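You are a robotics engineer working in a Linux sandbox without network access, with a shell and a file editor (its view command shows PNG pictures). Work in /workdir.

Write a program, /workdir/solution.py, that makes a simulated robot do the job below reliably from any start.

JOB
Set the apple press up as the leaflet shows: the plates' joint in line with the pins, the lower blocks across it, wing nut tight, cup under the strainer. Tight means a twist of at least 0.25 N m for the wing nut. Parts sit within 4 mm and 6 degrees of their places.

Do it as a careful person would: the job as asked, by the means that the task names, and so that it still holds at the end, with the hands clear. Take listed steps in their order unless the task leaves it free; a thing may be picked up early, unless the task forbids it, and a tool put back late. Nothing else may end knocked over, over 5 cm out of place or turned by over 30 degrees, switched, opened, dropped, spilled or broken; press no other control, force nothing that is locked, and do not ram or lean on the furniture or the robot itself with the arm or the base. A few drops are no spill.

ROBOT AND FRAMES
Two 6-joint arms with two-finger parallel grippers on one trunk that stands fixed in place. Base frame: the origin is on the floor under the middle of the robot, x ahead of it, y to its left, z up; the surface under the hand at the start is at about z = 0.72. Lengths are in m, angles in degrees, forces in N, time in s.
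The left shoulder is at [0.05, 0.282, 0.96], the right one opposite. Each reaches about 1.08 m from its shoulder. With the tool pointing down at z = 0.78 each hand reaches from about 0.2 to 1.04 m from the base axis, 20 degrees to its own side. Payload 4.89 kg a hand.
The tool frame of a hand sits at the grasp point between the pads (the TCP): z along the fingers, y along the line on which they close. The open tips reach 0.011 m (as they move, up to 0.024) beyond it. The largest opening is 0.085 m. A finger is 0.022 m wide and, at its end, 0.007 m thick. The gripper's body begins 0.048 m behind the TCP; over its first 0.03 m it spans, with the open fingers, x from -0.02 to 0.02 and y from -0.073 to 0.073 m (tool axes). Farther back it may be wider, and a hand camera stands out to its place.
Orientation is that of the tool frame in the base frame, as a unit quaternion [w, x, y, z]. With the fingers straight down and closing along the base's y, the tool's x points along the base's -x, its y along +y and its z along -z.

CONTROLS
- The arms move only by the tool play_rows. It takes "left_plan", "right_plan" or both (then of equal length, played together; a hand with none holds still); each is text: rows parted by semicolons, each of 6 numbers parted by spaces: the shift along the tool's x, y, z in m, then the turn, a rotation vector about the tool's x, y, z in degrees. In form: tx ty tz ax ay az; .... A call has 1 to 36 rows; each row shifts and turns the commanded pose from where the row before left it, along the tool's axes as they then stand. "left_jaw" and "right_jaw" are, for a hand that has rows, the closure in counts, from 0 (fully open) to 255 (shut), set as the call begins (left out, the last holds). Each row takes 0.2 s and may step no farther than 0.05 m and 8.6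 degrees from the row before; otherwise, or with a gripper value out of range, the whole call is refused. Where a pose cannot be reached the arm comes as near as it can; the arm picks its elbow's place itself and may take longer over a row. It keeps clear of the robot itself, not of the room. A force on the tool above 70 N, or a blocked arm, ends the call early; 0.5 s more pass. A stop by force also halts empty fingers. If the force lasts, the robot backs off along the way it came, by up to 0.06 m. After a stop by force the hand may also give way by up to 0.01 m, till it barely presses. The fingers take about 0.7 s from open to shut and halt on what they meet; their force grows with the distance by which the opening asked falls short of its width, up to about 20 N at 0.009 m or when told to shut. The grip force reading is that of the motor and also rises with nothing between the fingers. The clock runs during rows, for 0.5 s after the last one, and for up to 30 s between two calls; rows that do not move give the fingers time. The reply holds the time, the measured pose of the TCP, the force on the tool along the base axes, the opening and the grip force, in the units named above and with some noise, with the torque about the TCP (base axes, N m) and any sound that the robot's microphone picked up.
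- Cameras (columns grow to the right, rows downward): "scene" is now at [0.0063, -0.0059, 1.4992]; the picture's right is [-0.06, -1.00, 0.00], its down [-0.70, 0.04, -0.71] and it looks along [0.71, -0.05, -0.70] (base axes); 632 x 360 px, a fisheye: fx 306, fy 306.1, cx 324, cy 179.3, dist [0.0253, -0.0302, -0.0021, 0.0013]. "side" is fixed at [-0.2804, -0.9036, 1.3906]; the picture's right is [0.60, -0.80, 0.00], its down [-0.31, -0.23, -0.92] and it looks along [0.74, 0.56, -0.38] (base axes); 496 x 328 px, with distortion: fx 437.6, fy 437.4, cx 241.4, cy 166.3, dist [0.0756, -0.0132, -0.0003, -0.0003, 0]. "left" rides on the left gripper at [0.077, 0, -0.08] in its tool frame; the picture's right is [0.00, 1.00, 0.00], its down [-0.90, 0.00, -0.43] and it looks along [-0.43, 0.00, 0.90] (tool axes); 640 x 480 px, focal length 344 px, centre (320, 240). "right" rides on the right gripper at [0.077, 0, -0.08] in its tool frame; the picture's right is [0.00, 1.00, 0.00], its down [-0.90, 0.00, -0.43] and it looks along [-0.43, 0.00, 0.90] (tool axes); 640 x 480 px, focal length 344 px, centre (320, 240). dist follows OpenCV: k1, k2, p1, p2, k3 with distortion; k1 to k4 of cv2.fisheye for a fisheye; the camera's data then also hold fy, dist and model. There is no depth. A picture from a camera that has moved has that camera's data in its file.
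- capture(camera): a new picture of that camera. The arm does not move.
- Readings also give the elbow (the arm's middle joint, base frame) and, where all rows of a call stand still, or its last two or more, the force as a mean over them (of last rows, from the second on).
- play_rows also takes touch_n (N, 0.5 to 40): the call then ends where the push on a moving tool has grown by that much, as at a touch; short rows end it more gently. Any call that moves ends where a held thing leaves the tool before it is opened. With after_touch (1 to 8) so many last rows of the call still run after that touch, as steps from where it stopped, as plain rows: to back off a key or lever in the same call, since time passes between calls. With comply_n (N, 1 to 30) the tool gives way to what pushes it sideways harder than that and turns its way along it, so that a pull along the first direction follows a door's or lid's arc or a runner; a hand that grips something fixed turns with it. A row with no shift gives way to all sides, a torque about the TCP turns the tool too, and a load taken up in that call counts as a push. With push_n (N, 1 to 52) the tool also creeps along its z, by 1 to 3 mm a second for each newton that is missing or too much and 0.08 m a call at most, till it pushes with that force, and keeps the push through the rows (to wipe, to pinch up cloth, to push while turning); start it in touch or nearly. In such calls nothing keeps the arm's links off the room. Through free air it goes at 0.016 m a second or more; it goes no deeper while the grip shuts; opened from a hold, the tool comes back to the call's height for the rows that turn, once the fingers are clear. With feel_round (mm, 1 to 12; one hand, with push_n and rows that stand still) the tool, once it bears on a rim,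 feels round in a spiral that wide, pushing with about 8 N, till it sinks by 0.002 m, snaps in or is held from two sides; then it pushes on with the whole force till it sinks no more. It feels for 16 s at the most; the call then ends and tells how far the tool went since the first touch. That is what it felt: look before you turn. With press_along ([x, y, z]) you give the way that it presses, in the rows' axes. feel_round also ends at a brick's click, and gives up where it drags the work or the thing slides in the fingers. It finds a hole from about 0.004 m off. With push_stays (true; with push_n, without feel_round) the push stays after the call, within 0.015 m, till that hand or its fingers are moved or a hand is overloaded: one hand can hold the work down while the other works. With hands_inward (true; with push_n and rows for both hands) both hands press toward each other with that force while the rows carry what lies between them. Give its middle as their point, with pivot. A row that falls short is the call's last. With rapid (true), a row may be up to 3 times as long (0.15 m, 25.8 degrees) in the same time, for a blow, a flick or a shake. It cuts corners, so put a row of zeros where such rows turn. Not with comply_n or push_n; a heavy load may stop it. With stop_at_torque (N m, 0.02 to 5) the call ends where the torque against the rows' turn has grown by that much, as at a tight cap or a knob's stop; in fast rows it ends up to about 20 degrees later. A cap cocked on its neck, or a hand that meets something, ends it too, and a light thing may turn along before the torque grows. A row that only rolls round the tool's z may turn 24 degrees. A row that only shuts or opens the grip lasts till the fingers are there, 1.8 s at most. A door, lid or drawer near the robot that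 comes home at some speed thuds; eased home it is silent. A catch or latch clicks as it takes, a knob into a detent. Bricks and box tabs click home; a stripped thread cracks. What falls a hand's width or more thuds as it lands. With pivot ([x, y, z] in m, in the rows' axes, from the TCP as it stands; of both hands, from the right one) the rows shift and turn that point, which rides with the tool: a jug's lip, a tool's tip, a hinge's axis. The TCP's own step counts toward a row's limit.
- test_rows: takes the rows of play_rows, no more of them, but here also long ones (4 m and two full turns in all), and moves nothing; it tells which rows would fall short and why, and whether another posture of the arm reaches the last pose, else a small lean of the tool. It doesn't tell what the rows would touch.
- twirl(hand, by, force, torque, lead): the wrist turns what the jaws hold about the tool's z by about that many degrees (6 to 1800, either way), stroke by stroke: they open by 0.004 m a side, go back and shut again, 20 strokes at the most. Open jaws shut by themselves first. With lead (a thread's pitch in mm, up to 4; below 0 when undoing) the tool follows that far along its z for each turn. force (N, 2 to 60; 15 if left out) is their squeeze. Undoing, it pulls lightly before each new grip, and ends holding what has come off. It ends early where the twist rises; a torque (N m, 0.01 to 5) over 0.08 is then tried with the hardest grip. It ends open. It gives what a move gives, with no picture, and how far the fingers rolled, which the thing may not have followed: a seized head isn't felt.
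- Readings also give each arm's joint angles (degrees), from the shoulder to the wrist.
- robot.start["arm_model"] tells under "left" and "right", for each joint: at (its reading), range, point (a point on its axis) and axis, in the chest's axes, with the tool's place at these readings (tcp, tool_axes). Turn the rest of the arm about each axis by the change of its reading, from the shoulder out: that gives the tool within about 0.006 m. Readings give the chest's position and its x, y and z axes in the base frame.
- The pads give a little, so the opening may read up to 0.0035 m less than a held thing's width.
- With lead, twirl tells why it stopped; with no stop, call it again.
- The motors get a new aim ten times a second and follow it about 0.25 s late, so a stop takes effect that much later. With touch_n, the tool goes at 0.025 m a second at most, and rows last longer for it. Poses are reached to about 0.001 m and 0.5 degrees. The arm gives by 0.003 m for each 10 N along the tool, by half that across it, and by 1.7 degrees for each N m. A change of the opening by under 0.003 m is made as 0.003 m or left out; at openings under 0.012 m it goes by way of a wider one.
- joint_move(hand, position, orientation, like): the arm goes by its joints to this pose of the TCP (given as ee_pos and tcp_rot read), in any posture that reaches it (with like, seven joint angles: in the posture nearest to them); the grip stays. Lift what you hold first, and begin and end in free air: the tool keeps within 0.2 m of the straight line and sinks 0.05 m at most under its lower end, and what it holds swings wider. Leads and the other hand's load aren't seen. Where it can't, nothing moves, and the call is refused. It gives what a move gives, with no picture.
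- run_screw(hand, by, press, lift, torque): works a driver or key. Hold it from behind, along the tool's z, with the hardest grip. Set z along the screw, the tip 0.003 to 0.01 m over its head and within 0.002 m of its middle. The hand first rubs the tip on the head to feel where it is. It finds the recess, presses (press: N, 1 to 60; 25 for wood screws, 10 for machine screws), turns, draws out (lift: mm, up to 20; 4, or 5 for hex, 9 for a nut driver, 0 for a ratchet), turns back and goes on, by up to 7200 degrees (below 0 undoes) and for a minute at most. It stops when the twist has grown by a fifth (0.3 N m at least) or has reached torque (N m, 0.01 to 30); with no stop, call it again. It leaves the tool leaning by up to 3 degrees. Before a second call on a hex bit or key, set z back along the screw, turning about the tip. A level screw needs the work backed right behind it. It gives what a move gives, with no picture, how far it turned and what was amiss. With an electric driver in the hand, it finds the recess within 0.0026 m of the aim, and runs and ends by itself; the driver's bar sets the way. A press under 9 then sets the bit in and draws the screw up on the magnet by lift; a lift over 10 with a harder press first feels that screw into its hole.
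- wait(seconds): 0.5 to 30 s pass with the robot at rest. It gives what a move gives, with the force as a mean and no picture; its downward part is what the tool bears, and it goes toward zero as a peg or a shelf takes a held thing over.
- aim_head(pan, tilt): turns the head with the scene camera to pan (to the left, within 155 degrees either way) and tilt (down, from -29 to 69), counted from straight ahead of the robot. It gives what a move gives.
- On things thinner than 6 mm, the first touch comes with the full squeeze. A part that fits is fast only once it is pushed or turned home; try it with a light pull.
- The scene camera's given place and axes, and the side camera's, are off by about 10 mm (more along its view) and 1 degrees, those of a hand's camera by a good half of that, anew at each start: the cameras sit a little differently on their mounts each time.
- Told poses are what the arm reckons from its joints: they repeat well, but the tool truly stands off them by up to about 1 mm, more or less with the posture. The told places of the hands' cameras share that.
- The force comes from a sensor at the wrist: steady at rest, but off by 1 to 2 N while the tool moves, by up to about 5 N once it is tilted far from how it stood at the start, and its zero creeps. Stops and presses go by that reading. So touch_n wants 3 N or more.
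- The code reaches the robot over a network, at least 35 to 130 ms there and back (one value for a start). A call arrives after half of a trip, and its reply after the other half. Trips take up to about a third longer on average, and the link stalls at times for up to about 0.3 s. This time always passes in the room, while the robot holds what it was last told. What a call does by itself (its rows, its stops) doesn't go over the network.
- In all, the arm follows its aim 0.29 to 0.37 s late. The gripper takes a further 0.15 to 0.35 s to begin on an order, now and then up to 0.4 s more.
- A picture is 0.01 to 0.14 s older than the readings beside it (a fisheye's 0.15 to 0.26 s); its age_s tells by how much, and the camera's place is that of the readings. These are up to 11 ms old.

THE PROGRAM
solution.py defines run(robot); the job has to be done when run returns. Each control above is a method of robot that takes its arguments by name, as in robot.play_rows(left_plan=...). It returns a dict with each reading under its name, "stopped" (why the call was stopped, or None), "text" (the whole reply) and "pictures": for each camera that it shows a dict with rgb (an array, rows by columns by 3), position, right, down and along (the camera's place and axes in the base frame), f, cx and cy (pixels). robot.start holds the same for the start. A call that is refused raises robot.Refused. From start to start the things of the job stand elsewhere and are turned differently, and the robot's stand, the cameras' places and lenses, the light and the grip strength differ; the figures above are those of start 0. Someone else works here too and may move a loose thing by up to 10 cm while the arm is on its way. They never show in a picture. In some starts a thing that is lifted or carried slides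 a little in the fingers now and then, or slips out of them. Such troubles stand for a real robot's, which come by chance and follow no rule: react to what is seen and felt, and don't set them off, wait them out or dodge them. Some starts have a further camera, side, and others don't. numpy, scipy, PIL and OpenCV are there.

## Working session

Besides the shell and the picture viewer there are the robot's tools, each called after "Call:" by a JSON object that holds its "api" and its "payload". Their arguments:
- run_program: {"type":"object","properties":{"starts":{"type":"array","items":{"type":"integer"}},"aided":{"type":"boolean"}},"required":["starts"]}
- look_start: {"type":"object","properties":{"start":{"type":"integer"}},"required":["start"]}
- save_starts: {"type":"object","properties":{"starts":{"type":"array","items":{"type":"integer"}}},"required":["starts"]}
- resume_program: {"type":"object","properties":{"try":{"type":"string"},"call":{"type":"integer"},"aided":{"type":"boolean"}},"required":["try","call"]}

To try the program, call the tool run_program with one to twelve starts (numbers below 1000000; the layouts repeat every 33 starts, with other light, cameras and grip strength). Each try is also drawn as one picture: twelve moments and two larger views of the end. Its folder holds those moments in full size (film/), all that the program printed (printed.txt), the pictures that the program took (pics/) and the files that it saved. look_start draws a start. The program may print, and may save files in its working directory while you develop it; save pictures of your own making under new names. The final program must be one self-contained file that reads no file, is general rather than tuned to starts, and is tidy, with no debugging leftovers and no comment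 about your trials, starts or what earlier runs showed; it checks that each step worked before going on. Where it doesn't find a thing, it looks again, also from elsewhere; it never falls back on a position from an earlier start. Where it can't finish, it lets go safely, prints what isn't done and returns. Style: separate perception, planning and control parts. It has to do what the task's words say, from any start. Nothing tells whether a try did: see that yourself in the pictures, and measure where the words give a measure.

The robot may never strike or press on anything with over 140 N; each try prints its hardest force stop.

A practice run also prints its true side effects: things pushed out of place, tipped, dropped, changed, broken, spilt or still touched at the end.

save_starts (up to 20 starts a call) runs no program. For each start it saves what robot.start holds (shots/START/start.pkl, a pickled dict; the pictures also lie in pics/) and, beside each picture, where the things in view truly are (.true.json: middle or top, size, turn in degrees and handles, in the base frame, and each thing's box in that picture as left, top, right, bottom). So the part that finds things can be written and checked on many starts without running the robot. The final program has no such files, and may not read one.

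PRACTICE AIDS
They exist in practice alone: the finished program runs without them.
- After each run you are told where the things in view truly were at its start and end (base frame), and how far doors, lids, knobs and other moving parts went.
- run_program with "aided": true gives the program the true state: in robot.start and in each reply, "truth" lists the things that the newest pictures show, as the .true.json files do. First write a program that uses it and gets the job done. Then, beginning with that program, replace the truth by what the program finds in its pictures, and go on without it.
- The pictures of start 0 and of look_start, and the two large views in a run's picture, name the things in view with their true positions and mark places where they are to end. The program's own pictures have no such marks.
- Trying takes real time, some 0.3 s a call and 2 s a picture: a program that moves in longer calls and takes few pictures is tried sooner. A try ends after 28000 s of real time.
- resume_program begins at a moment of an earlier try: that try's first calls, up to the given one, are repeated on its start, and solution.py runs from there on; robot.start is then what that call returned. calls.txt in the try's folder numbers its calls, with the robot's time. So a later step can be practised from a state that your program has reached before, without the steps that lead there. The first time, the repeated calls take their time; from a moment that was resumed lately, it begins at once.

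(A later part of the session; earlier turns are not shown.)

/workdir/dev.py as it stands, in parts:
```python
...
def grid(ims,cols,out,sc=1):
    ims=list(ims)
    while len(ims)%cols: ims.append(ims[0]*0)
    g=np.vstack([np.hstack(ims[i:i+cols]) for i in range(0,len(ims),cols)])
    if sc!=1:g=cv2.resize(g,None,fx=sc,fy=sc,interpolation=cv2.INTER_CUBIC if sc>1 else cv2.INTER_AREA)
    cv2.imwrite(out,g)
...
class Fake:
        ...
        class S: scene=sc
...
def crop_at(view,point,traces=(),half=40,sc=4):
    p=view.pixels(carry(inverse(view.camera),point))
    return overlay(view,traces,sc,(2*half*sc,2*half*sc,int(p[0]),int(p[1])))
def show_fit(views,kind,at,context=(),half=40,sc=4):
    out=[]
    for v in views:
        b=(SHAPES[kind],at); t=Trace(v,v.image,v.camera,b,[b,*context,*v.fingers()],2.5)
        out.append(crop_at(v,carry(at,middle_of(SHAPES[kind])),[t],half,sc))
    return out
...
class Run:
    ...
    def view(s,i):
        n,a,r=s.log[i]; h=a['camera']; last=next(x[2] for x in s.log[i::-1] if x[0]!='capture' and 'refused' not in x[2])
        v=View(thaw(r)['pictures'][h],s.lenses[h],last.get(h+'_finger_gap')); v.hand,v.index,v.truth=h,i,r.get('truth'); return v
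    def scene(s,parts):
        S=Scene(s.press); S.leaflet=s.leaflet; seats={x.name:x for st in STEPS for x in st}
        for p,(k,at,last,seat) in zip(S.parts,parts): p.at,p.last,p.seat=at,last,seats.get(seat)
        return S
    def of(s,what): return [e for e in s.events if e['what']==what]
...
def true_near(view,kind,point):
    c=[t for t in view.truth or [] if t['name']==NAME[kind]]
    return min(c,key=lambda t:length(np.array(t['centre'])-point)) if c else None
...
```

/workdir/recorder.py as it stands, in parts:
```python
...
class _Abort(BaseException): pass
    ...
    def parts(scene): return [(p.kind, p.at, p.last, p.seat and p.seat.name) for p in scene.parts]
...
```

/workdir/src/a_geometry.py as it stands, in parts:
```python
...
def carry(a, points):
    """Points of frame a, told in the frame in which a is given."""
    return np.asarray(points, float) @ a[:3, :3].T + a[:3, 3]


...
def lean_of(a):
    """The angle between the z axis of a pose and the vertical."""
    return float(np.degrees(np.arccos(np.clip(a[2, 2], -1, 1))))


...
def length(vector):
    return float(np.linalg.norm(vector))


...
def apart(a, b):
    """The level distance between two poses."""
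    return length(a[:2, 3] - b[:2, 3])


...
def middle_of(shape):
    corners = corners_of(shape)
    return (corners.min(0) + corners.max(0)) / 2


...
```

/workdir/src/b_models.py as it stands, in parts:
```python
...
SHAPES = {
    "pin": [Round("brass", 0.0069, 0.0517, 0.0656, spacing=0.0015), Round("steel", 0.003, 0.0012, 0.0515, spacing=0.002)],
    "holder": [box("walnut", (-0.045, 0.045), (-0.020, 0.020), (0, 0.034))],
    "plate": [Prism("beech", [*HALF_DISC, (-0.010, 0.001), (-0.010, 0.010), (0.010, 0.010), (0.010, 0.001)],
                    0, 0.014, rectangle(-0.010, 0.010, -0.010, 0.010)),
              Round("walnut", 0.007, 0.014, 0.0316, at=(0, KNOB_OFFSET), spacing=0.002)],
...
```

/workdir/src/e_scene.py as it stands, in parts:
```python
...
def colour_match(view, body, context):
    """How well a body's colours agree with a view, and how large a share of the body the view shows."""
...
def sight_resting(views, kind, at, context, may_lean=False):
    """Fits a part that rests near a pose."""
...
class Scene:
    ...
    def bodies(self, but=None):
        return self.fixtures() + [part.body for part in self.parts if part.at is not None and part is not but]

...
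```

View /workdir/tmp/o.png

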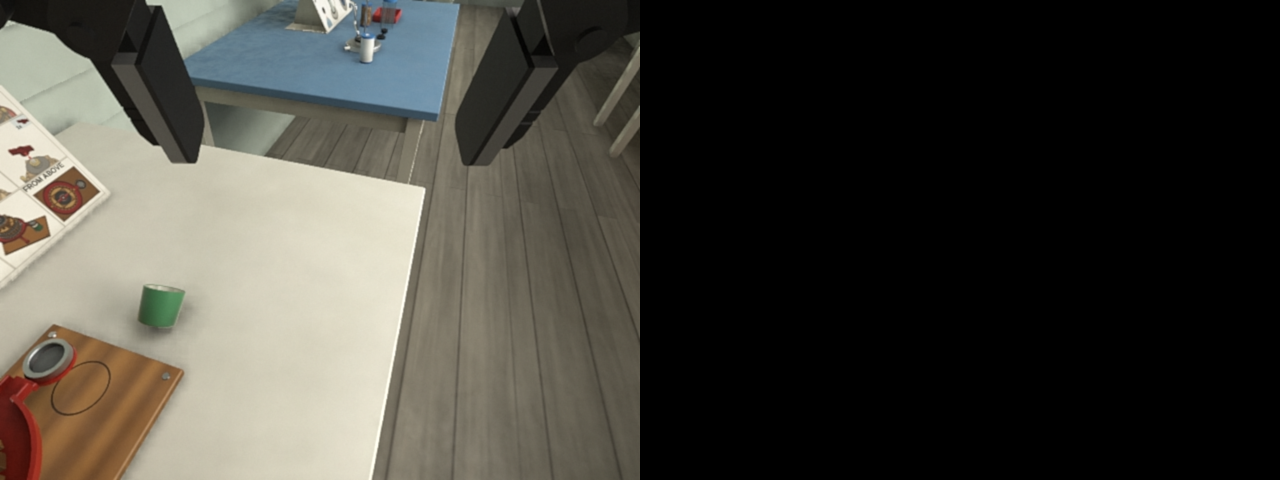

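Call:
{"api": "run_program", "payload": {"starts": [27,18,22,2,1,3,4,5,6,7,8,10], "aided": true}}

```text
start 27: the program ran to its end; ended at 1149 s after 509 calls; force stops 0; side effects: none; picture: runs/024_start27/film.png
truly, at the start (base frame, m): basket pin middle [0.729, 0.32, 0.757], turned -71.0 degrees; half plate middle [0.622, 0.069, 0.736], turned -70.0 degrees; half plate middle [0.963, 0.182, 0.736], turned -107.0 degrees; oak block middle [0.8, -0.298, 0.731], turned -12.0 degrees; oak block middle [0.584, -0.259, 0.731], turned 97.0 degrees; oak block middle [0.873, -0.633, 0.731], turned 5.0 degrees; oak block middle [0.857, -0.387, 0.731], turned 14.0 degrees; iron pressure disc middle [1.023, -0.018, 0.729], turned -77.0 degrees; brass washer middle [0.68, -0.047, 0.724], turned 41.0 degrees; little strainer middle [0.653, -0.255, 0.73], turned 112.0 degrees; green enamel cup middle [0.676, -0.506, 0.744], turned 70.0 degrees; wing nut middle [0.771, -0.476, 0.735], turned -44.0 degrees
truly, at the end (base frame, m): half plate middle [0.804, -0.056, 0.881], turned 90.0 degrees; half plate middle [0.87, -0.056, 0.881], turned -90.0 degrees; oak block middle [0.805, -0.056, 0.912], turned 90.0 degrees; oak block middle [0.871, -0.054, 0.912], turned 90.0 degrees; oak block middle [0.838, -0.022, 0.89], turned 0.0 degrees; oak block middle [0.839, -0.089, 0.89], turned 0.0 degrees; iron pressure disc middle [1.023, -0.015, 0.729], turned -78.0 degrees; brass washer middle [0.68, -0.047, 0.724], turned 41.0 degrees; little strainer middle [0.653, -0.255, 0.73], turned 112.0 degrees; green enamel cup middle [0.676, -0.506, 0.744], turned 70.0 degrees; wing nut middle [0.771, -0.476, 0.735], turned -44.0 degrees
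[88] Trying again: the pin was not in the fingers.
[102] Trying again: stopped in row 3 (left hand): the held thing left the tool; the commanded pose is now the measured one.
[309] Dragging disc [-37. 186.  -1.] [-0. -0.  0.]
[328] Dragging disc [-37. 186.  -0.] [ 0.  0. 91.]
[342] Dragging disc [-37. 186.  -0.] [ 0.  0. 91.]
[354] Dragging disc [-37. 186.  -0.] [ 0.  0. 91.]
[366] Dragging disc [-38. 186.  -0.] [ 0.  0. 91.]
[380] Dragging disc [-38. 186.  -0.] [ 0.  0. 91.]
[394] Dragging disc [-38. 186.  -0.] [ 0.  0. 91.]
[409] Dragging disc [-38. 186.  -0.] [ 0.  0. 91.]
[422] Dragging disc [-38. 186.  -0.] [ 0.  0. 91.]
[435] Dragging disc [-39. 186.  -0.] [ 0.  0. 91.]
[450] Dragging disc [-40. 185.  -0.] [ 0.  0. 91.]
[467] Dragging disc [-40. 185.  -0.] [ 0.  0. 91.]
[483] Dragging disc [-40. 185.  -0.] [ 0.  0. 91.]
[496] Dragging disc [-40. 185.  -0.] [ 0.  0. 91.]
[509] Not done: the pressure disc is not in place; the washer is not in place; the wing nut is not in place; the strainer is not in place; the cup is not in place; the wing nut is not tight.

start 18: the program ran to its end; ended at 1354 s after 730 calls; force stops 0; side effects: none; picture: runs/024_start18/film.png
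truly, at the start (base frame, m): basket pin middle [0.652, 0.268, 0.757], turned -73.0 degrees; basket pin middle [0.698, 0.282, 0.757], turned -73.0 degrees; half plate middle [0.628, 0.031, 0.736], turned 81.0 degrees; half plate middle [1.043, 0.103, 0.736], turned -102.0 degrees; oak block middle [0.843, -0.439, 0.731], turned 25.0 degrees; oak block middle [0.76, -0.559, 0.731], turned -48.0 degrees; oak block middle [0.939, -0.471, 0.731], turned 109.0 degrees; oak block middle [0.674, -0.374, 0.731], turned -97.0 degrees; iron pressure disc middle [0.776, 0.136, 0.729], turned 33.0 degrees; brass washer middle [0.631, -0.286, 0.724], turned 53.0 degrees; little strainer middle [0.828, -0.314, 0.73], turned 6.0 degrees; green enamel cup middle [0.922, -0.319, 0.744], turned 3.0 degrees; wing nut middle [0.75, -0.642, 0.735], turned -1.0 degrees
truly, at the end (base frame, m): basket pin middle [0.837, -0.14, 0.858], turned -80.0 degrees; basket pin middle [0.837, 0.031, 0.858], turned -176.0 degrees; half plate middle [0.806, -0.054, 0.881], turned 90.0 degrees; half plate middle [0.871, -0.054, 0.881], turned -90.0 degrees; oak block middle [0.839, -0.087, 0.89], turned 0.0 degrees; oak block middle [0.838, -0.021, 0.89], turned 0.0 degrees; oak block middle [0.805, -0.053, 0.912], turned -90.0 degrees; oak block middle [0.871, -0.053, 0.912], turned -90.0 degrees; iron pressure disc middle [0.838, -0.054, 0.932], turned -22.0 degrees; brass washer middle [0.838, -0.054, 0.945], turned 68.0 degrees; little strainer middle [0.838, -0.197, 0.799], turned 51.0 degrees; green enamel cup middle [0.838, -0.197, 0.756], turned 33.0 degrees; wing nut middle [0.837, -0.055, 0.965], turned 29.0 degrees
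[180] Trying again: the pin opposite the spout does not go in.
[183] Trying again: something near the pin has been moved.
[186] Trying again: something near the pin has been moved.
[310] Trying again: the pin opposite the spout does not go in.
[313] Trying again: something near the pin has been moved.
[357] Trying again: something near the pin has been moved.
[730] The press is set up.

start 22: the program ran to its end; ended at 1349 s after 618 calls; force stops 0; side effects: none; picture: runs/024_start22/film.png
truly, at the start (base frame, m): half plate middle [0.673, 0.762, 0.736], turned 19.0 degrees; half plate middle [0.374, 0.688, 0.736], turned 98.0 degrees; oak block middle [0.982, 0.04, 0.731], turned -77.0 degrees; oak block middle [0.95, 0.369, 0.731], turned 22.0 degrees; oak block middle [0.928, 0.201, 0.731], turned -78.0 degrees; oak block middle [0.572, 0.236, 0.731], turned 55.0 degrees; iron pressure disc middle [0.454, 0.837, 0.729], turned 158.0 degrees; brass washer middle [0.752, 0.562, 0.724], turned -26.0 degrees; little strainer middle [0.687, 0.213, 0.73], turned -79.0 degrees; green enamel cup middle [0.776, 0.292, 0.744], turned 80.0 degrees; wing nut middle [0.485, 0.367, 0.735], turned 129.0 degrees
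truly, at the end (base frame, m): half plate middle [0.618, 0.541, 0.881], turned -45.0 degrees; half plate middle [0.573, 0.495, 0.881], turned 135.0 degrees; oak block middle [0.618, 0.541, 0.912], turned -45.0 degrees; oak block middle [0.573, 0.541, 0.89], turned 45.0 degrees; oak block middle [0.572, 0.494, 0.912], turned -45.0 degrees; oak block middle [0.618, 0.495, 0.89], turned 45.0 degrees; iron pressure disc middle [0.596, 0.518, 0.932], turned 158.0 degrees; brass washer middle [0.596, 0.518, 0.945], turned -75.0 degrees; little strainer middle [0.696, 0.417, 0.799], turned -108.0 degrees; green enamel cup middle [0.697, 0.417, 0.756], turned 155.0 degrees; wing nut middle [0.595, 0.518, 0.965], turned -160.0 degrees; pin holder middle [0.298, 0.799, 0.737], turned 55.0 degrees
[108] Trying again: the plate was not in the fingers.
[175] Trying again: something near the plate has been moved.
[218] Trying again: something near the plate has been moved.
[263] Trying again: something near the plate has been moved.
[306] Trying again: something near the plate has been moved.
[618] The press is set up.

start 2: the program ran to its end; ended at 950 s after 454 calls; force stops 0; side effects: none; picture: runs/024_start2/film.png
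truly, at the start (base frame, m): basket pin middle [0.564, 0.315, 0.757], turned -82.0 degrees; basket pin middle [0.612, 0.322, 0.757], turned -82.0 degrees; half plate middle [0.888, -0.004, 0.736], turned 143.0 degrees; half plate middle [0.588, 0.161, 0.736], turned 12.0 degrees; oak block middle [0.725, -0.338, 0.731], turned 168.0 degrees; oak block middle [0.588, -0.537, 0.731], turned 133.0 degrees; oak block middle [0.71, -0.251, 0.731], turned 134.0 degrees; oak block middle [0.594, -0.326, 0.731], turned -171.0 degrees; iron pressure disc middle [0.839, 0.46, 0.729], turned 145.0 degrees; brass washer middle [0.65, -0.45, 0.724], turned -97.0 degrees; little strainer middle [0.717, -0.492, 0.73], turned 171.0 degrees; green enamel cup middle [0.548, -0.441, 0.744], turned 102.0 degrees; wing nut middle [0.836, -0.354, 0.735], turned -97.0 degrees; pin holder middle [0.588, 0.319, 0.737], turned 8.0 degrees
truly, at the end (base frame, m): basket pin middle [0.737, -0.091, 0.858], turned -23.0 degrees; basket pin middle [0.737, 0.081, 0.858], turned 156.0 degrees; half plate middle [0.704, -0.006, 0.881], turned 90.0 degrees; half plate middle [0.769, -0.005, 0.881], turned -90.0 degrees; oak block middle [0.738, -0.037, 0.89], turned -180.0 degrees; oak block middle [0.704, -0.004, 0.912], turned -90.0 degrees; oak block middle [0.771, -0.003, 0.912], turned -90.0 degrees; oak block middle [0.738, 0.029, 0.89], turned -180.0 degrees; iron pressure disc middle [0.736, -0.005, 0.932], turned 100.0 degrees; brass washer middle [0.737, -0.004, 0.945], turned -53.0 degrees; little strainer middle [0.737, -0.147, 0.799], turned -134.0 degrees; green enamel cup middle [0.737, -0.147, 0.756], turned -122.0 degrees; wing nut middle [0.737, -0.005, 0.965], turned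 -142.0 degrees
[454] The press is set up.

start 1: the program ran to its end; ended at 835 s after 404 calls; force stops 0; side effects: none; picture: runs/024_start1/film.png
truly, at the start (base frame, m): basket pin middle [0.546, 0.425, 0.757], turned -111.0 degrees; basket pin middle [0.59, 0.408, 0.757], turned -111.0 degrees; half plate middle [0.655, 0.228, 0.736], turned 6.0 degrees; half plate middle [0.733, 0.363, 0.736], turned 4.0 degrees; oak block middle [0.676, -0.429, 0.731], turned -12.0 degrees; oak block middle [0.452, -0.094, 0.731], turned 102.0 degrees; oak block middle [0.661, -0.521, 0.731], turned 64.0 degrees; oak block middle [0.733, -0.314, 0.731], turned 118.0 degrees; iron pressure disc middle [0.484, 0.302, 0.729], turned -109.0 degrees; brass washer middle [0.686, -0.189, 0.724], turned 84.0 degrees; little strainer middle [0.64, -0.297, 0.73], turned 166.0 degrees; green enamel cup middle [0.52, -0.344, 0.744], turned -136.0 degrees; wing nut middle [0.486, 0.013, 0.735], turned -32.0 degrees; leaflet middle [0.942, -0.366, 0.853], turned -86.0 degrees; pin holder middle [0.568, 0.416, 0.737], turned -21.0 degrees
truly, at the end (base frame, m): basket pin middle [0.687, 0.131, 0.858], turned -172.0 degrees; basket pin middle [0.687, -0.041, 0.858], turned 172.0 degrees; half plate middle [0.654, 0.045, 0.881], turned 90.0 degrees; half plate middle [0.718, 0.045, 0.881], turned -90.0 degrees; oak block middle [0.688, 0.013, 0.89], turned 0.0 degrees; oak block middle [0.654, 0.047, 0.912], turned 90.0 degrees; oak block middle [0.72, 0.047, 0.912], turned 90.0 degrees; oak block middle [0.688, 0.078, 0.89], turned -180.0 degrees; iron pressure disc middle [0.687, 0.046, 0.932], turned 175.0 degrees; brass washer middle [0.687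, 0.046, 0.945], turned 54.0 degrees; little strainer middle [0.686, -0.097, 0.799], turned -165.0 degrees; green enamel cup middle [0.687, -0.097, 0.756], turned -17.0 degrees; wing nut middle [0.687, 0.045, 0.965], turned 33.0 degrees
[404] The press is set up.

start 3: the program ran to its end; ended at 930 s after 434 calls; force stops 0; side effects: none; picture: runs/024_start3/film.png
truly, at the start (base frame, m): basket pin middle [0.78, 0.241, 0.757], turned -83.0 degrees; basket pin middle [0.828, 0.247, 0.757], turned -83.0 degrees; half plate middle [0.785, 0.165, 0.736], turned 2.0 degrees; half plate middle [0.612, 0.07, 0.736], turned -74.0 degrees; oak block middle [0.555, -0.407, 0.731], turned 105.0 degrees; oak block middle [0.931, -0.555, 0.731], turned 128.0 degrees; oak block middle [0.885, -0.3, 0.731], turned 6.0 degrees; oak block middle [0.746, -0.376, 0.731], turned -113.0 degrees; iron pressure disc middle [0.989, 0.399, 0.729], turned -6.0 degrees; brass washer middle [0.668, -0.069, 0.724], turned -120.0 degrees; little strainer middle [0.823, -0.417, 0.73], turned 21.0 degrees; green enamel cup middle [0.645, -0.165, 0.744], turned 176.0 degrees; wing nut middle [0.632, -0.341, 0.735], turned 47.0 degrees
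truly, at the end (base frame, m): basket pin middle [0.837, 0.081, 0.858], turned 169.0 degrees; basket pin middle [0.838, -0.091, 0.858], turned -81.0 degrees; half plate middle [0.804, -0.005, 0.881], turned 90.0 degrees; half plate middle [0.869, -0.005, 0.881], turned -90.0 degrees; oak block middle [0.805, -0.003, 0.912], turned -91.0 degrees; oak block middle [0.838, 0.029, 0.89], turned 180.0 degrees; oak block middle [0.839, -0.037, 0.89], turned -1.0 degrees; oak block middle [0.871, -0.005, 0.912], turned -90.0 degrees; iron pressure disc middle [0.838, -0.005, 0.932], turned -37.0 degrees; brass washer middle [0.838, -0.005, 0.945], turned -128.0 degrees; little strainer middle [0.838, -0.147, 0.799], turned 67.0 degrees; green enamel cup middle [0.838, -0.147, 0.756], turned -155.0 degrees; wing nut middle [0.837, -0.005, 0.965], turned 28.0 degrees
[174] Trying again: the block was not in the fingers.
[434] The press is set up.

start 4: the program ran to its end; ended at 934 s after 451 calls; force stops 0; side effects: none; picture: runs/024_start4/film.png
truly, at the start (base frame, m): basket pin middle [0.723, 0.264, 0.757], turned -108.0 degrees; basket pin middle [0.769, 0.249, 0.757], turned -108.0 degrees; half plate middle [0.968, 0.404, 0.736], turned -50.0 degrees; half plate middle [0.929, 0.063, 0.736], turned -68.0 degrees; oak block middle [0.599, -0.595, 0.731], turned 59.0 degrees; oak block middle [0.865, -0.366, 0.731], turned 55.0 degrees; oak block middle [0.753, -0.261, 0.731], turned 63.0 degrees; oak block middle [0.738, -0.427, 0.731], turned -82.0 degrees; iron pressure disc middle [0.512, 0.27, 0.729], turned -71.0 degrees; brass washer middle [0.72, -0.556, 0.724], turned -122.0 degrees; little strainer middle [0.63,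 -0.454, 0.73], turned -94.0 degrees; green enamel cup middle [0.541, -0.134, 0.744], turned 22.0 degrees; wing nut middle [0.615, -0.271, 0.735], turned 32.0 degrees
truly, at the end (base frame, m): basket pin middle [0.737, -0.091, 0.858], turned -170.0 degrees; basket pin middle [0.737, 0.08, 0.858], turned 133.0 degrees; half plate middle [0.704, -0.006, 0.881], turned 90.0 degrees; half plate middle [0.769, -0.005, 0.881], turned -90.0 degrees; oak block middle [0.771, -0.004, 0.912], turned 90.0 degrees; oak block middle [0.704, -0.004, 0.912], turned 91.0 degrees; oak block middle [0.738, 0.028, 0.89], turned 0.0 degrees; oak block middle [0.738, -0.038, 0.89], turned 0.0 degrees; iron pressure disc middle [0.737, -0.004, 0.932], turned -146.0 degrees; brass washer middle [0.738, -0.005, 0.945], turned -93.0 degrees; little strainer middle [0.737, -0.148, 0.799], turned -49.0 degrees; green enamel cup middle [0.737, -0.147, 0.756], turned 67.0 degrees; wing nut middle [0.737, -0.005, 0.965], turned 36.0 degrees
[58] Trying again: something near the pin has been moved.
[61] Trying again: something near the pin has been moved.
[295] Trying again: the washer was not in the fingers.
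[451] The press is set up.

start 5: the program ran to its end; ended at 884 s after 443 calls; force stops 0; side effects: none; picture: runs/024_start5/film.png
truly, at the start (base frame, m): basket pin middle [0.813, 0.275, 0.757], turned -82.0 degrees; basket pin middle [0.86, 0.281, 0.757], turned -82.0 degrees; half plate middle [0.993, 0.19, 0.736], turned 12.0 degrees; half plate middle [0.739, 0.175, 0.736], turned -91.0 degrees; oak block middle [0.769, -0.631, 0.731], turned -85.0 degrees; oak block middle [0.664, -0.514, 0.731], turned -61.0 degrees; oak block middle [0.633, -0.186, 0.731], turned -174.0 degrees; oak block middle [0.688, -0.328, 0.731], turned -43.0 degrees; iron pressure disc middle [0.755, 0.41, 0.729], turned 123.0 degrees; brass washer middle [0.837, -0.491, 0.724], turned 168.0 degrees; little strainer middle [0.948, -0.493, 0.73], turned 164.0 degrees; green enamel cup middle [0.863, -0.396, 0.744], turned 69.0 degrees; wing nut middle [0.701, -0.11, 0.735], turned 11.0 degrees
truly, at the end (base frame, m): basket pin middle [0.887, 0.031, 0.858], turned -125.0 degrees; basket pin middle [0.888, -0.141, 0.858], turned -81.0 degrees; half plate middle [0.854, -0.055, 0.881], turned 90.0 degrees; half plate middle [0.92, -0.055, 0.881], turned -90.0 degrees; oak block middle [0.92, -0.053, 0.912], turned 90.0 degrees; oak block middle [0.854, -0.055, 0.912], turned 89.0 degrees; oak block middle [0.888, -0.088, 0.89], turned 180.0 degrees; oak block middle [0.887, -0.022, 0.89], turned 0.0 degrees; iron pressure disc middle [0.887, -0.055, 0.932], turned 81.0 degrees; brass washer middle [0.886, -0.056, 0.945], turned -147.0 degrees; little strainer middle [0.887, -0.197, 0.799], turned -136.0 degrees; green enamel cup middle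 [0.887, -0.2, 0.756], turned 112.0 degrees; wing nut middle [0.887, -0.055, 0.965], turned 23.0 degrees
[278] Adjusting the rear upper block [-3.  -0.4  0.2] [ 0.  -0.  -0.4]
[443] The press is set up.

start 6: the program ran to its end; ended at 857 s after 401 calls; force stops 0; side effects: none; picture: runs/024_start6/film.png
truly, at the start (base frame, m): basket pin middle [0.786, 0.477, 0.757], turned -72.0 degrees; half plate middle [0.966, 0.271, 0.736], turned 22.0 degrees; half plate middle [0.533, 0.261, 0.736], turned -156.0 degrees; oak block middle [0.745, -0.248, 0.731], turned 72.0 degrees; oak block middle [0.619, -0.443, 0.731], turned -97.0 degrees; oak block middle [0.643, -0.257, 0.731], turned 127.0 degrees; oak block middle [0.514, -0.027, 0.731], turned 167.0 degrees; iron pressure disc middle [0.756, 0.647, 0.729], turned 0.0 degrees; brass washer middle [0.896, 0.098, 0.724], turned 144.0 degrees; little strainer middle [0.858, -0.308, 0.73], turned 148.0 degrees; green enamel cup middle [0.498, -0.199, 0.744], turned 139.0 degrees; wing nut middle [0.845, -0.202, 0.735], turned 75.0 degrees
truly, at the end (base frame, m): basket pin middle [0.737, 0.059, 0.858], turned -149.0 degrees; basket pin middle [0.737, 0.231, 0.858], turned 170.0 degrees; half plate middle [0.705, 0.145, 0.881], turned 90.0 degrees; half plate middle [0.77, 0.145, 0.881], turned -90.0 degrees; oak block middle [0.77, 0.145, 0.912], turned 90.0 degrees; oak block middle [0.704, 0.145, 0.912], turned 90.0 degrees; oak block middle [0.738, 0.112, 0.89], turned 180.0 degrees; oak block middle [0.737, 0.178, 0.89], turned -180.0 degrees; iron pressure disc middle [0.737, 0.145, 0.932], turned -67.0 degrees; brass washer middle [0.737, 0.144, 0.945], turned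 93.0 degrees; little strainer middle [0.737, 0.002, 0.799], turned -167.0 degrees; green enamel cup middle [0.738, 0.002, 0.756], turned -132.0 degrees; wing nut middle [0.737, 0.145, 0.965], turned 31.0 degrees
[76] Trying again: something near the pin has been moved.
[79] Trying again: something near the pin has been moved.
[401] The press is set up.

start 7: the program ran to its end; ended at 1020 s after 454 calls; force stops 0; side effects: none; picture: runs/024_start7/film.png
truly, at the start (base frame, m): basket pin middle [0.776, 0.281, 0.757], turned -73.0 degrees; basket pin middle [0.822, 0.296, 0.757], turned -73.0 degrees; half plate middle [0.988, -0.01, 0.736], turned 133.0 degrees; half plate middle [0.813, 0.164, 0.736], turned -109.0 degrees; oak block middle [0.687, -0.5, 0.731], turned -118.0 degrees; oak block middle [0.626, -0.624, 0.731], turned -161.0 degrees; oak block middle [0.546, -0.18, 0.731], turned 149.0 degrees; oak block middle [0.982, -0.459, 0.731], turned -20.0 degrees; iron pressure disc middle [0.597, 0.155, 0.729], turned -176.0 degrees; brass washer middle [0.851, -0.299, 0.724], turned 92.0 degrees; little strainer middle [0.769, -0.575, 0.73], turned 30.0 degrees; green enamel cup middle [0.704, -0.336, 0.744], turned 132.0 degrees; wing nut middle [0.597, -0.455, 0.735], turned 90.0 degrees
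truly, at the end (base frame, m): basket pin middle [0.788, -0.141, 0.858], turned -88.0 degrees; basket pin middle [0.787, 0.031, 0.858], turned -131.0 degrees; half plate middle [0.82, -0.055, 0.881], turned -90.0 degrees; half plate middle [0.756, -0.055, 0.881], turned 90.0 degrees; oak block middle [0.821, -0.055, 0.912], turned -90.0 degrees; oak block middle [0.755, -0.055, 0.912], turned -90.0 degrees; oak block middle [0.787, -0.022, 0.89], turned -180.0 degrees; oak block middle [0.789, -0.088, 0.89], turned 0.0 degrees; iron pressure disc middle [0.787, -0.055, 0.932], turned 122.0 degrees; brass washer middle [0.788, -0.055, 0.945], turned 62.0 degrees; little strainer middle [0.787, -0.198, 0.799], turned 90.0 degrees; green enamel cup middle [0.788, -0.198, 0.756], turned 178.0 degrees; wing nut middle [0.787, -0.055, 0.965], turned -170.0 degrees
[61] Trying again: something near the pin has been moved.
[64] Trying again: something near the pin has been moved.
[67] Trying again: something near the pin has been moved.
[90] Dragging pin [-312.   15.    3.] [-79.  56.  87.]
[93] Trying again: something near the pin has been moved.
[98] Trying again: something near the pin has been moved.
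[98] Dragging pin [-344.   80.    3.] [ 41.  78. -45.]
[454] The press is set up.

start 8: the program ran to its end; ended at 936 s after 432 calls; force stops 0; side effects: none; picture: runs/024_start8/film.png
truly, at the start (base frame, m): basket pin middle [0.665, 0.168, 0.757], turned -64.0 degrees; basket pin middle [0.708, 0.19, 0.757], turned -64.0 degrees; half plate middle [0.551, -0.092, 0.736], turned 26.0 degrees; half plate middle [0.824, 0.364, 0.736], turned 10.0 degrees; oak block middle [0.781, -0.516, 0.731], turned -179.0 degrees; oak block middle [0.678, -0.575, 0.731], turned 101.0 degrees; oak block middle [0.536, -0.328, 0.731], turned -102.0 degrees; oak block middle [0.885, -0.666, 0.731], turned 98.0 degrees; iron pressure disc middle [1.028, 0.104, 0.729], turned 94.0 degrees; brass washer middle [0.737, -0.329, 0.724], turned 62.0 degrees; little strainer middle [0.89, -0.421, 0.73], turned 71.0 degrees; green enamel cup middle [0.785, -0.406, 0.744], turned 108.0 degrees; wing nut middle [0.596, -0.21, 0.735], turned 179.0 degrees; pin holder middle [0.687, 0.179, 0.737], turned 26.0 degrees
truly, at the end (base frame, m): basket pin middle [0.787, -0.019, 0.858], turned -122.0 degrees; basket pin middle [0.787, -0.191, 0.858], turned 14.0 degrees; half plate middle [0.755, -0.105, 0.881], turned 90.0 degrees; half plate middle [0.82, -0.104, 0.881], turned -90.0 degrees; oak block middle [0.787, -0.072, 0.89], turned -180.0 degrees; oak block middle [0.789, -0.137, 0.89], turned -180.0 degrees; oak block middle [0.821, -0.104, 0.912], turned -90.0 degrees; oak block middle [0.755, -0.104, 0.912], turned -89.0 degrees; iron pressure disc middle [0.787, -0.106, 0.932], turned 97.0 degrees; brass washer middle [0.788, -0.104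, 0.945], turned -171.0 degrees; little strainer middle [0.787, -0.247, 0.799], turned 116.0 degrees; green enamel cup middle [0.787, -0.25, 0.756], turned 153.0 degrees; wing nut middle [0.787, -0.105, 0.965], turned -158.0 degrees
[114] Trying again: the plate was not in the fingers.
[241] Adjusting the front upper block [ 3.3 -0.3  0.3] [ 0.  -0.   0.6]
[420] Adjusting the cup [ 2.8 -0.4  0.3] [-0.  0.  0.]
[432] The press is set up.

start 10: the program ran to its end; ended at 707 s after 291 calls; force stops 0; side effects: none; picture: runs/024_start10/film.png
truly, at the start (base frame, m): basket pin middle [0.658, 0.365, 0.757], turned -111.0 degrees; basket pin middle [0.703, 0.347, 0.757], turned -111.0 degrees; half plate middle [0.742, 0.21, 0.736], turned -45.0 degrees; half plate middle [0.767, 0.471, 0.736], turned 1.0 degrees; oak block middle [0.798, -0.277, 0.731], turned 68.0 degrees; oak block middle [0.57, -0.435, 0.731], turned 6.0 degrees; oak block middle [0.783, -0.482, 0.731], turned -145.0 degrees; oak block middle [0.857, -0.394, 0.731], turned -15.0 degrees; iron pressure disc middle [1.022, 0.101, 0.729], turned -160.0 degrees; brass washer middle [0.78, -0.574, 0.724], turned 130.0 degrees; little strainer middle [0.876, -0.307, 0.73], turned 172.0 degrees; green enamel cup middle [0.632, -0.087, 0.744], turned -44.0 degrees; wing nut middle [0.684, -0.282, 0.735], turned 105.0 degrees; pin holder middle [0.68, 0.356, 0.737], turned -21.0 degrees
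truly, at the end (base frame, m): basket pin middle [0.787, 0.081, 0.858], turned 134.0 degrees; basket pin middle [0.787, -0.091, 0.858], turned -129.0 degrees; half plate middle [0.819, -0.006, 0.881], turned -90.0 degrees; half plate middle [0.754, -0.005, 0.881], turned 90.0 degrees; oak block middle [0.798, -0.277, 0.731], turned 68.0 degrees; oak block middle [0.57, -0.435, 0.731], turned 6.0 degrees; oak block middle [0.783, -0.482, 0.731], turned -145.0 degrees; oak block middle [0.857, -0.394, 0.731], turned -15.0 degrees; iron pressure disc middle [1.022, 0.101, 0.729], turned -160.0 degrees; brass washer middle [0.78, -0.574, 0.724], turned 130.0 degrees; little strainer middle [0.876, -0.307, 0.73], turned 172.0 degrees; green enamel cup middle [0.632, -0.087, 0.744], turned -44.0 degrees; wing nut middle [0.684, -0.282, 0.735], turned 105.0 degrees; leaflet middle [1.086, -0.265, 0.853], turned -78.0 degrees
[139] Trying again: the part has slipped out of the fingers.
[201] Trying again: something near the block has been moved.
[210] Trying again: something near the block has been moved.
[219] Trying again: something near the block has been moved.
[228] Trying again: something near the block has been moved.
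[237] Trying again: something near the block has been moved.
[246] Trying again: something near the block has been moved.
[255] Trying again: something near the block has been moved.
[264] Trying again: something near the block has been moved.
[273] Trying again: something near the block has been moved.
[282] Trying again: something near the block has been moved.
[291] Trying again: something near the block has been moved.
ABORT
```

```bash
cd /workdir && head -22 tmp/g1.out; grep -v "^MISS" tmp/g1.out | tail -n +19; for s in 10 7; do echo == $s; sed -n 1,34p runs/024_start$s/debug.txt | cut -c1-170; done
```

```text
holder far  12 err rms [0.74 1.14 0.53] support [0.67 0.71 0.78] colour [0.65 0.75 0.82]
holder near 25 err rms [0.66 0.88 0.49] support [0.54 0.58 0.75] colour [0.8 0.8 0.8]
pin far  25 err rms [0.84 1.02 0.88] support [0.53 0.6  0.65] colour [0.72 0.75 0.8 ]
pin near 36 err rms [0.96 1.05 1.03] support [0.46 0.52 0.64] colour [0.8  0.82 0.86]
plate far  26 err rms [0.75 1.22 0.57] support [0.38 0.46 0.57] colour [0.97 0.97 0.99]
plate near 28 err rms [0.7  0.77 0.6 ] support [0.37 0.42 0.55] colour [0.97 0.98 0.98]
block far  49 err rms [0.64 0.71 0.55] support [0.53 0.62 0.79] colour [0.88 0.92 0.95]
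block near 47 err rms [0.62 0.76 0.37] support [0.44 0.55 0.62] colour [0.8  0.93 0.99]
disc far  14 err rms [1.13 1.02 0.5 ] support [0.66 0.78 0.82] colour [0.94 0.94 0.96]
disc near 16 err rms [0.83 0.97 0.53] support [0.8  0.82 0.88] colour [0.97 0.97 0.98]
washer far  15 err rms [0.5  0.74 0.95] support [0.71 0.77 0.82] colour [0.62 0.67 0.68]
washer near 20 err rms [0.44 0.8  0.77] support [0.66 0.67 0.71] colour [0.8  0.8  0.85]
nut far  12 err rms [0.78 0.71 0.37] support [0.64 0.65 0.7 ] colour [0.77 0.8  0.86]
nut near 15 err rms [0.8  0.78 0.54] support [0.45 0.51 0.56] colour [0.8  0.81 0.88]
strainer far  19 err rms [0.44 0.51 0.83] support [0.62 0.71 0.77] colour [0.96 0.98 1.  ]
strainer near 28 err rms [0.69 0.63 0.88] support [0.61 0.63 0.72] colour [0.85 0.93 0.96]
cup far  14 err rms [0.73 0.81 1.05] support [0.59 0.6  0.63] colour [0.98 0.99 1.  ]
cup near 17 err rms [0.74 0.73 0.58] support [0.4  0.46 0.53] colour [0.97 0.99 1.  ]
MISS 022_start0 194 cup 1 [-0.1 -2.  -0.3]
MISS 022_start12 362 washer 5 None
MISS 022_start12 404 washer 10 None
MISS 022_start12 426 washer 5 None
OFF 022_start28 56 pin 1 [-6.9 18.6 30.7] 0.7 0.92
== 10
[26] calibrated 6 0.69 [-0.22  0.02 -5.42 -0.62 -0.6   0.16  0.61 -3.44 -0.67 -0.05]
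[55] calibrated 6 0.66 [ 2.58 -2.29 -9.8  -1.01  0.27  0.16  5.4   0.33  0.8  -0.03]
[55] missing ['pin']
[73] search pin False [58, 61, 64, 67, 70, 73] [-352.  -85.    4.] [ 0.  0. 90.]
[73] plan left the pin opposite the spout 1.34 lean 10  [-370. -129.    4.] [  0.   0. 120.]
[87]    held 0.69 [1.3 0.1 0.9] [ 0.1 -0.4  0. ]
[94]    lower the pin opposite the spout True [-0.1  0.2  0.6]
[98]    sits 0.77 [-0.9 -0.   0.3] [-0.1 -0.  -0. ] miss 0.15
[98] plan left the pin by the spout 1.87 lean 10  [-352.  -86.    4.] [ 0. -0. 75.]
[113]    held 0.81 [1.  0.1 0.4] [ 0.1 -0.4  0. ]
[120]    lower the pin by the spout True [ 0.8 -0.1  1. ]
[124]    sits 0.7 [-0.8 -0.2 -0.4] [-0.1 -0.1 -0. ] miss 0.14
[124] plan left the front half plate 0.77 lean 10  [-443.  -20.   -1.] [-0.  0. 91.]
[136] let go 0.0 [-400.  -46.  102.] [-47. 164.   4.]
[139] Trying again: the part has slipped out of the fingers.
[145] search plate True [142, 145] [-386.  -45.   -1.] [ 0.  0. 94.]
[145] plan left the front half plate 0.61 lean 10  [-386.  -45.   -1.] [ 0.  0. 94.]
[157]    held 0.7 [-0.  -0.6  1.6] [-0.4  0.1 -0.1]
[164]    lower the front half plate True [ 0.2  0.2 -0.1]
[168]    sits 0.84 [-0.6  0.6 -0.7] [ 0.1 -0.  -0.3] miss 0.25
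[168] plan left the rear half plate 1.87 lean 0  [-192.  -69.   -0.] [ 0.  0. 45.]
[180]    held 0.63 [0.  1.1 0.4] [ 0.2 -0.   0.1]
[188]    lower the rear half plate True [ 0.1 -0.3  0.2]
[192]    sits 0.92 [ 1.1 -0.5 -0.7] [-0.1  0.1 -0.3] miss 0.4
[192] plan right the right lower block 1.87 lean 20  [390.  70.  -0.] [ 0.  0. 76.]
[201] Trying again: something near the block has been moved.
[207] search block False [204, 207] [271.  11.  -0.] [  0.  -0. 158.]
[207] plan right the right lower block 1.69 lean 20  [389.  70.  -0.] [-0.  0. 75.]
[210] Trying again: something near the block has been moved.
[216] search block False [213, 216] [271.  12.  -0.] [ -0.  -0. 158.]
[216] plan right the right lower block 1.69 lean 20  [389.  70.  -0.] [-0.  0. 75.]
[219] Trying again: something near the block has been moved.
[225] search block False [222, 225] [271.  12.  -0.] [ -0.  -0. 158.]
[225] plan right the right lower block 1.69 lean 20  [389.  70.  -1.] [-0.  0. 75.]
== 7
[30] calibrated 6 0.73 [-2.31 -0.51  1.5   0.11 -0.07  0.01  1.54 -5.08  0.61  0.  ]
[58] calibrated 5 0.58 [-1.64 -9.69 -1.06  0.03  0.12  0.37  0.42 -5.9  -1.33 -0.02]
[58] missing []
[58] plan left the pin opposite the spout 1.29 lean 10  [-336.  -10.    4.] [ 0.  0. 60.]
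[61] Trying again: something near the pin has been moved.
[61] plan left the pin opposite the spout 1.14 lean 10  [-351.   34.    4.] [ 0. -0. 60.]
[64] Trying again: something near the pin has been moved.
[64] plan left the pin opposite the spout 1.13 lean 10  [-351.   34.    4.] [ 0. -0. 60.]
[67] Trying again: something near the pin has been moved.
[67] plan left the pin opposite the spout 1.13 lean 10  [-351.   34.    4.] [ 0.  0. 60.]
[79]    held 0.56 [ 0.5 -1.3  0.9] [-0.9 -0.1 -0. ]
[86]    lower the pin opposite the spout True [-0.3 -0.5  0.4]
[90]    sits 0.59 [-0.9  0.3 -0.2] [-0.2 -0.  -0. ] miss 0.16
[90] Dragging pin [-312.   15.    3.] [-79.  56.  87.]
[93] Trying again: something near the pin has been moved.
[93] plan left the pin by the spout 2.05 lean 20  [-338.  -11.    4.] [-0.  0. 60.]
[98] Trying again: something near the pin has been moved.
[98] Dragging pin [-344.   80.    3.] [ 41.  78. -45.]
[110] search pin False [107, 110] [-338.  -11.    4.] [ 0. -0. 90.]
[110] plan left the pin by the spout 2.11 lean 20  [-338.  -11.    4.] [ 0. -0. 75.]
[123]    held 0.77 [1.4 0.1 0.2] [ 0.1 -0.7  0. ]
[130]    lower the pin by the spout True [0.4 0.1 0.9]
[134]    sits 0.75 [-0.6  0.4 -0.5] [-0.1 -0.1 -0. ] miss 0.15
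[134] plan left the front half plate 1.15 lean 0  [-228.   -4.   -2.] [  0.   0. -19.]
[146]    held 0.63 [-0.2 -0.6  1.9] [-0.4 -0.  -0.3]
[153]    lower the front half plate True [-0.2 -0.2  0.2]
[157]    sits 0.63 [ 0.1 -1.1 -0.4] [0.  0.  0.2] miss 0.3
[157] plan left the plate on a free spot 5.03 lean 40  [-67. 224.  -0.] [  -0.    0. -137.]
[169]    held 0.59 [-0.3  0.1  1.4] [0.  0.3 0.5]
[176]    lower the plate on a free spot True [-0.6 -0.6  0.5]
[180]    sits 0.49 [-0.1  0.3 -0.3] [ 0.  -0.2 -0.7] miss 0.13
[180] plan right the rear half plate 1.05 lean 0  [-200.  -60.   -0.] [ -0.  -0. -76.]
[198]    held 0.71 [-0.2 -0.5 -1. ] [ 0.3 -0.1 -0.4]
[206]    lower the rear half plate True [-0.5 -0.  -1. ]
```

```bash
cd /workdir && cat > tmp/det.py <<'EOF'
"""detect events of a run: what changed, against truth.  RUN from to"""
import sys; sys.path.insert(0,'/workdir')
from dev import *
R=Run(sys.argv[1]); a,b=map(int,sys.argv[2:4])
for e in R.events:
    if e['what'] in('detect','detect_fallen') and a<=e['call']<=b:
        V=[R.view(i) for i in e['views']]; out=[]
        for i,(p,q) in enumerate(zip(e['parts'],e['after'])):
            if q[1] is None and p[1] is None: out.append(f'{p[0]}:missing'); continue
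            if p[1] is not None and q[1] is not None and apart(p[1],q[1])<.002: continue
            if q[1] is None: out.append(f'{p[0]}:LOST{p[1][:3,3].round(3)}'); continue
            c=carry(q[1],middle_of(SHAPES[p[0]])); T=[t for v in V for t in [true_near(v,p[0],c)] if t]
            err=min((length(np.array(t['centre'])-c) for t in T),default=9)
            if p[1] is None and err<.004 and e['call']<60: continue
            out.append(f"{p[0]}:{'new' if p[1] is None else round(apart(p[1],q[1])*1e3)}{q[1][:3,3].round(3)}lean{lean_of(q[1]):.0f}err{err*1e3:.0f}")
        if out: print(e['call'],e['what'],e['views'] if len(V)<4 else len(V),*out)
EOF
for a in "10 0 230" "7 0 110" "4 0 70" "6 0 85" "22 100 320" "18 170 360"; do set -- $a; echo == $1; python tmp/det.py 024_start$1/ $2 $3 2>&1 | cut -c1-330; done
```

```text
== 10
Traceback (most recent call last):
  File "/workdir/tmp/det.py", line 4, in <module>
    R=Run(sys.argv[1]); a,b=map(int,sys.argv[2:4])
  File "/workdir/dev.py", line 157, in __init__
    s.dir=sorted(glob.glob(f'/workdir/runs/{run}*'))[0]; s.name=s.dir.split('/')[-1]; s.log=pickle.load(open(s.dir+'/log.pkl','rb'))
                                                                                                        ~~~~^^^^^^^^^^^^^^^^^^^^^^^
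NotADirectoryError: [Errno 20] Not a directory: '/workdir/runs/024_start10/calls.txt/log.pkl'
== 7
Traceback (most recent call last):
  File "/workdir/tmp/det.py", line 4, in <module>
    R=Run(sys.argv[1]); a,b=map(int,sys.argv[2:4])
  File "/workdir/dev.py", line 157, in __init__
    s.dir=sorted(glob.glob(f'/workdir/runs/{run}*'))[0]; s.name=s.dir.split('/')[-1]; s.log=pickle.load(open(s.dir+'/log.pkl','rb'))
                                                                                                        ~~~~^^^^^^^^^^^^^^^^^^^^^^^
NotADirectoryError: [Errno 20] Not a directory: '/workdir/runs/024_start7/calls.txt/log.pkl'
== 4
Traceback (most recent call last):
  File "/workdir/tmp/det.py", line 4, in <module>
    R=Run(sys.argv[1]); a,b=map(int,sys.argv[2:4])
  File "/workdir/dev.py", line 157, in __init__
    s.dir=sorted(glob.glob(f'/workdir/runs/{run}*'))[0]; s.name=s.dir.split('/')[-1]; s.log=pickle.load(open(s.dir+'/log.pkl','rb'))
                                                                                                        ~~~~^^^^^^^^^^^^^^^^^^^^^^^
NotADirectoryError: [Errno 20] Not a directory: '/workdir/runs/024_start4/calls.txt/log.pkl'
== 6
Traceback (most recent call last):
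  File "/workdir/tmp/det.py", line 4, in <module>
    R=Run(sys.argv[1]); a,b=map(int,sys.argv[2:4])
  File "/workdir/dev.py", line 157, in __init__
    s.dir=sorted(glob.glob(f'/workdir/runs/{run}*'))[0]; s.name=s.dir.split('/')[-1]; s.log=pickle.load(open(s.dir+'/log.pkl','rb'))
                                                                                                        ~~~~^^^^^^^^^^^^^^^^^^^^^^^
NotADirectoryError: [Errno 20] Not a directory: '/workdir/runs/024_start6/calls.txt/log.pkl'
== 22
Traceback (most recent call last):
  File "/workdir/tmp/det.py", line 4, in <module>
    R=Run(sys.argv[1]); a,b=map(int,sys.argv[2:4])
  File "/workdir/dev.py", line 157, in __init__
    s.dir=sorted(glob.glob(f'/workdir/runs/{run}*'))[0]; s.name=s.dir.split('/')[-1]; s.log=pickle.load(open(s.dir+'/log.pkl','rb'))
                                                                                                        ~~~~^^^^^^^^^^^^^^^^^^^^^^^
NotADirectoryError: [Errno 20] Not a directory: '/workdir/runs/024_start22/calls.txt/log.pkl'
== 18
Traceback (most recent call last):
  File "/workdir/tmp/det.py", line 4, in <module>
    R=Run(sys.argv[1]); a,b=map(int,sys.argv[2:4])
  File "/workdir/dev.py", line 157, in __init__
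    s.dir=sorted(glob.glob(f'/workdir/runs/{run}*'))[0]; s.name=s.dir.split('/')[-1]; s.log=pickle.load(open(s.dir+'/log.pkl','rb'))
                                                                                                        ~~~~^^^^^^^^^^^^^^^^^^^^^^^
NotADirectoryError: [Errno 20] Not a directory: '/workdir/runs/024_start18/calls.txt/log.pkl'
```

```bash
cd /workdir && sed -i "s#s.dir=sorted(glob.glob(f'/workdir/runs/{run}\*'))\[0\]; s.name#s.dir=sorted(glob.glob(f'/workdir/runs/{run}*'))[0]; s.name#" dev.py; for a in "10 0 212" "7 0 110" "4 0 70" "6 0 85" "22 100 230" "18 170 360"; do set -- $a; echo == $1; python tmp/det.py 024_start$1 $2 $3 2>&1 | cut -c1-260; done
```

```text
== 10
55 detect 16 pin:missing
61 detect [58, 61] pin:missing
73 detect 6 pin:new[0.702 0.346 0.723]lean0err1
145 detect [142, 145] plate:new[0.742 0.381 0.719]lean0err2
201 detect [201] block:LOST[ 0.798 -0.278  0.72 ]
207 detect [204, 207] block:new[ 0.798 -0.277  0.719]lean0err1
210 detect [210] block:LOST[ 0.798 -0.277  0.719]
== 7
61 detect [61] pin:46[0.819 0.261 0.724]lean85err47
64 detect [64] pin:48[0.776 0.282 0.725]lean0err2
67 detect [67] pin:37[0.802 0.256 0.724]lean85err43
93 detect [93] pin:37[0.777 0.283 0.725]lean0err2
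98 detect [98] pin:92[0.868 0.289 0.724]lean85err72
110 detect [107, 110] holder:2[0.799 0.29  0.719]lean0err1 pin:new[0.776 0.283 0.725]lean0err1
== 4
58 detect [58] pin:41[0.757 0.241 0.722]lean85err38
61 detect [61] pin:42[0.722 0.264 0.723]lean0err1
== 6
76 detect [76] pin:34[0.819 0.46  0.724]lean85err37
79 detect [79] pin:36[0.835 0.492 0.725]lean0err3
82 detect [82] pin:3[0.832 0.491 0.725]lean0err2
== 22
114 detect [111, 114] plate:missing
123 detect 5 plate:missing
141 detect 10 plate:missing
144 detect [144] plate:missing
172 detect [169, 172] plate:new[0.732 0.663 0.72 ]lean0err1
175 detect [175] plate:LOST[0.732 0.663 0.72 ]
182 detect [179, 182] plate:missing
191 detect 5 plate:missing
207 detect 10 plate:missing
215 detect [212, 215] plate:new[0.731 0.663 0.72 ]lean0err1
218 detect [218] plate:LOST[0.731 0.663 0.72 ]
225 detect [222, 225] plate:missing
== 18
183 detect [183] pin:16[0.815 0.308 0.724]lean85err2
186 detect [186] pin:2[0.816 0.31  0.724]lean85err3 pin:32[0.688 0.253 0.724]lean85err37
313 detect [313] pin:35[ 0.55  -0.109  0.724]lean85err2
319 detect [319] pin:2[ 0.55  -0.111  0.724]lean85err1
357 detect [357] pin:32[0.698 0.284 0.725]lean0err2
```

```bash
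cd /workdir && cat > tmp/lost.py <<'EOF'
import sys; sys.path.insert(0,'/workdir')
from dev import *
ims=[]
for a in sys.argv[1:]:
    run,call,kind=a.split(':'); R=Run(run); e=next(e for e in R.of('detect') if e['call']==int(call)); S=R.scene(e['parts']); V=[R.view(i) for i in e['views']]
    for i in e['doubted']:
        p=S.parts[i]
        if p.kind!=kind: continue
        ctx=S.bodies(p); s=sight_resting(V,kind,p.at,ctx); print(a,round(s.support,2),round(s.colour,2),((s.at-p.at)[:3,3]*1e3).round(1),colour_match(V[0],p.body,ctx))
        ims+=[show_fit(V[:1],kind,s.at,ctx,110,2)[0],crop_at(V[0],carry(p.at,middle_of(SHAPES[kind])),[],110,2)]
grid(ims,4,'tmp/o.png')
EOF
python tmp/lost.py 024_start10:201:block 024_start22:175:plate 022_start0:194:cup
```

```text
024_start10:201:block 0.61 0.97 [ 0.   0.4 -0.1] (0.959466278553009, 1.0)
024_start10:201:block 0.71 0.88 [ 0.  -0.1 -0.4] (0.8792369961738586, 0.8581314878892734)
024_start10:201:block 0.31 0.92 [-0.1  1.   0.1] (0.9095833897590637, 0.8318385650224215)
024_start22:175:plate 0.31 0.99 [-0.2 -0.3 -0. ] (0.9938867688179016, 1.0)
022_start0:194:cup 0.47 1.0 [-0.1 -0.4  0. ] (1.0, 0.37209302325581395)
```

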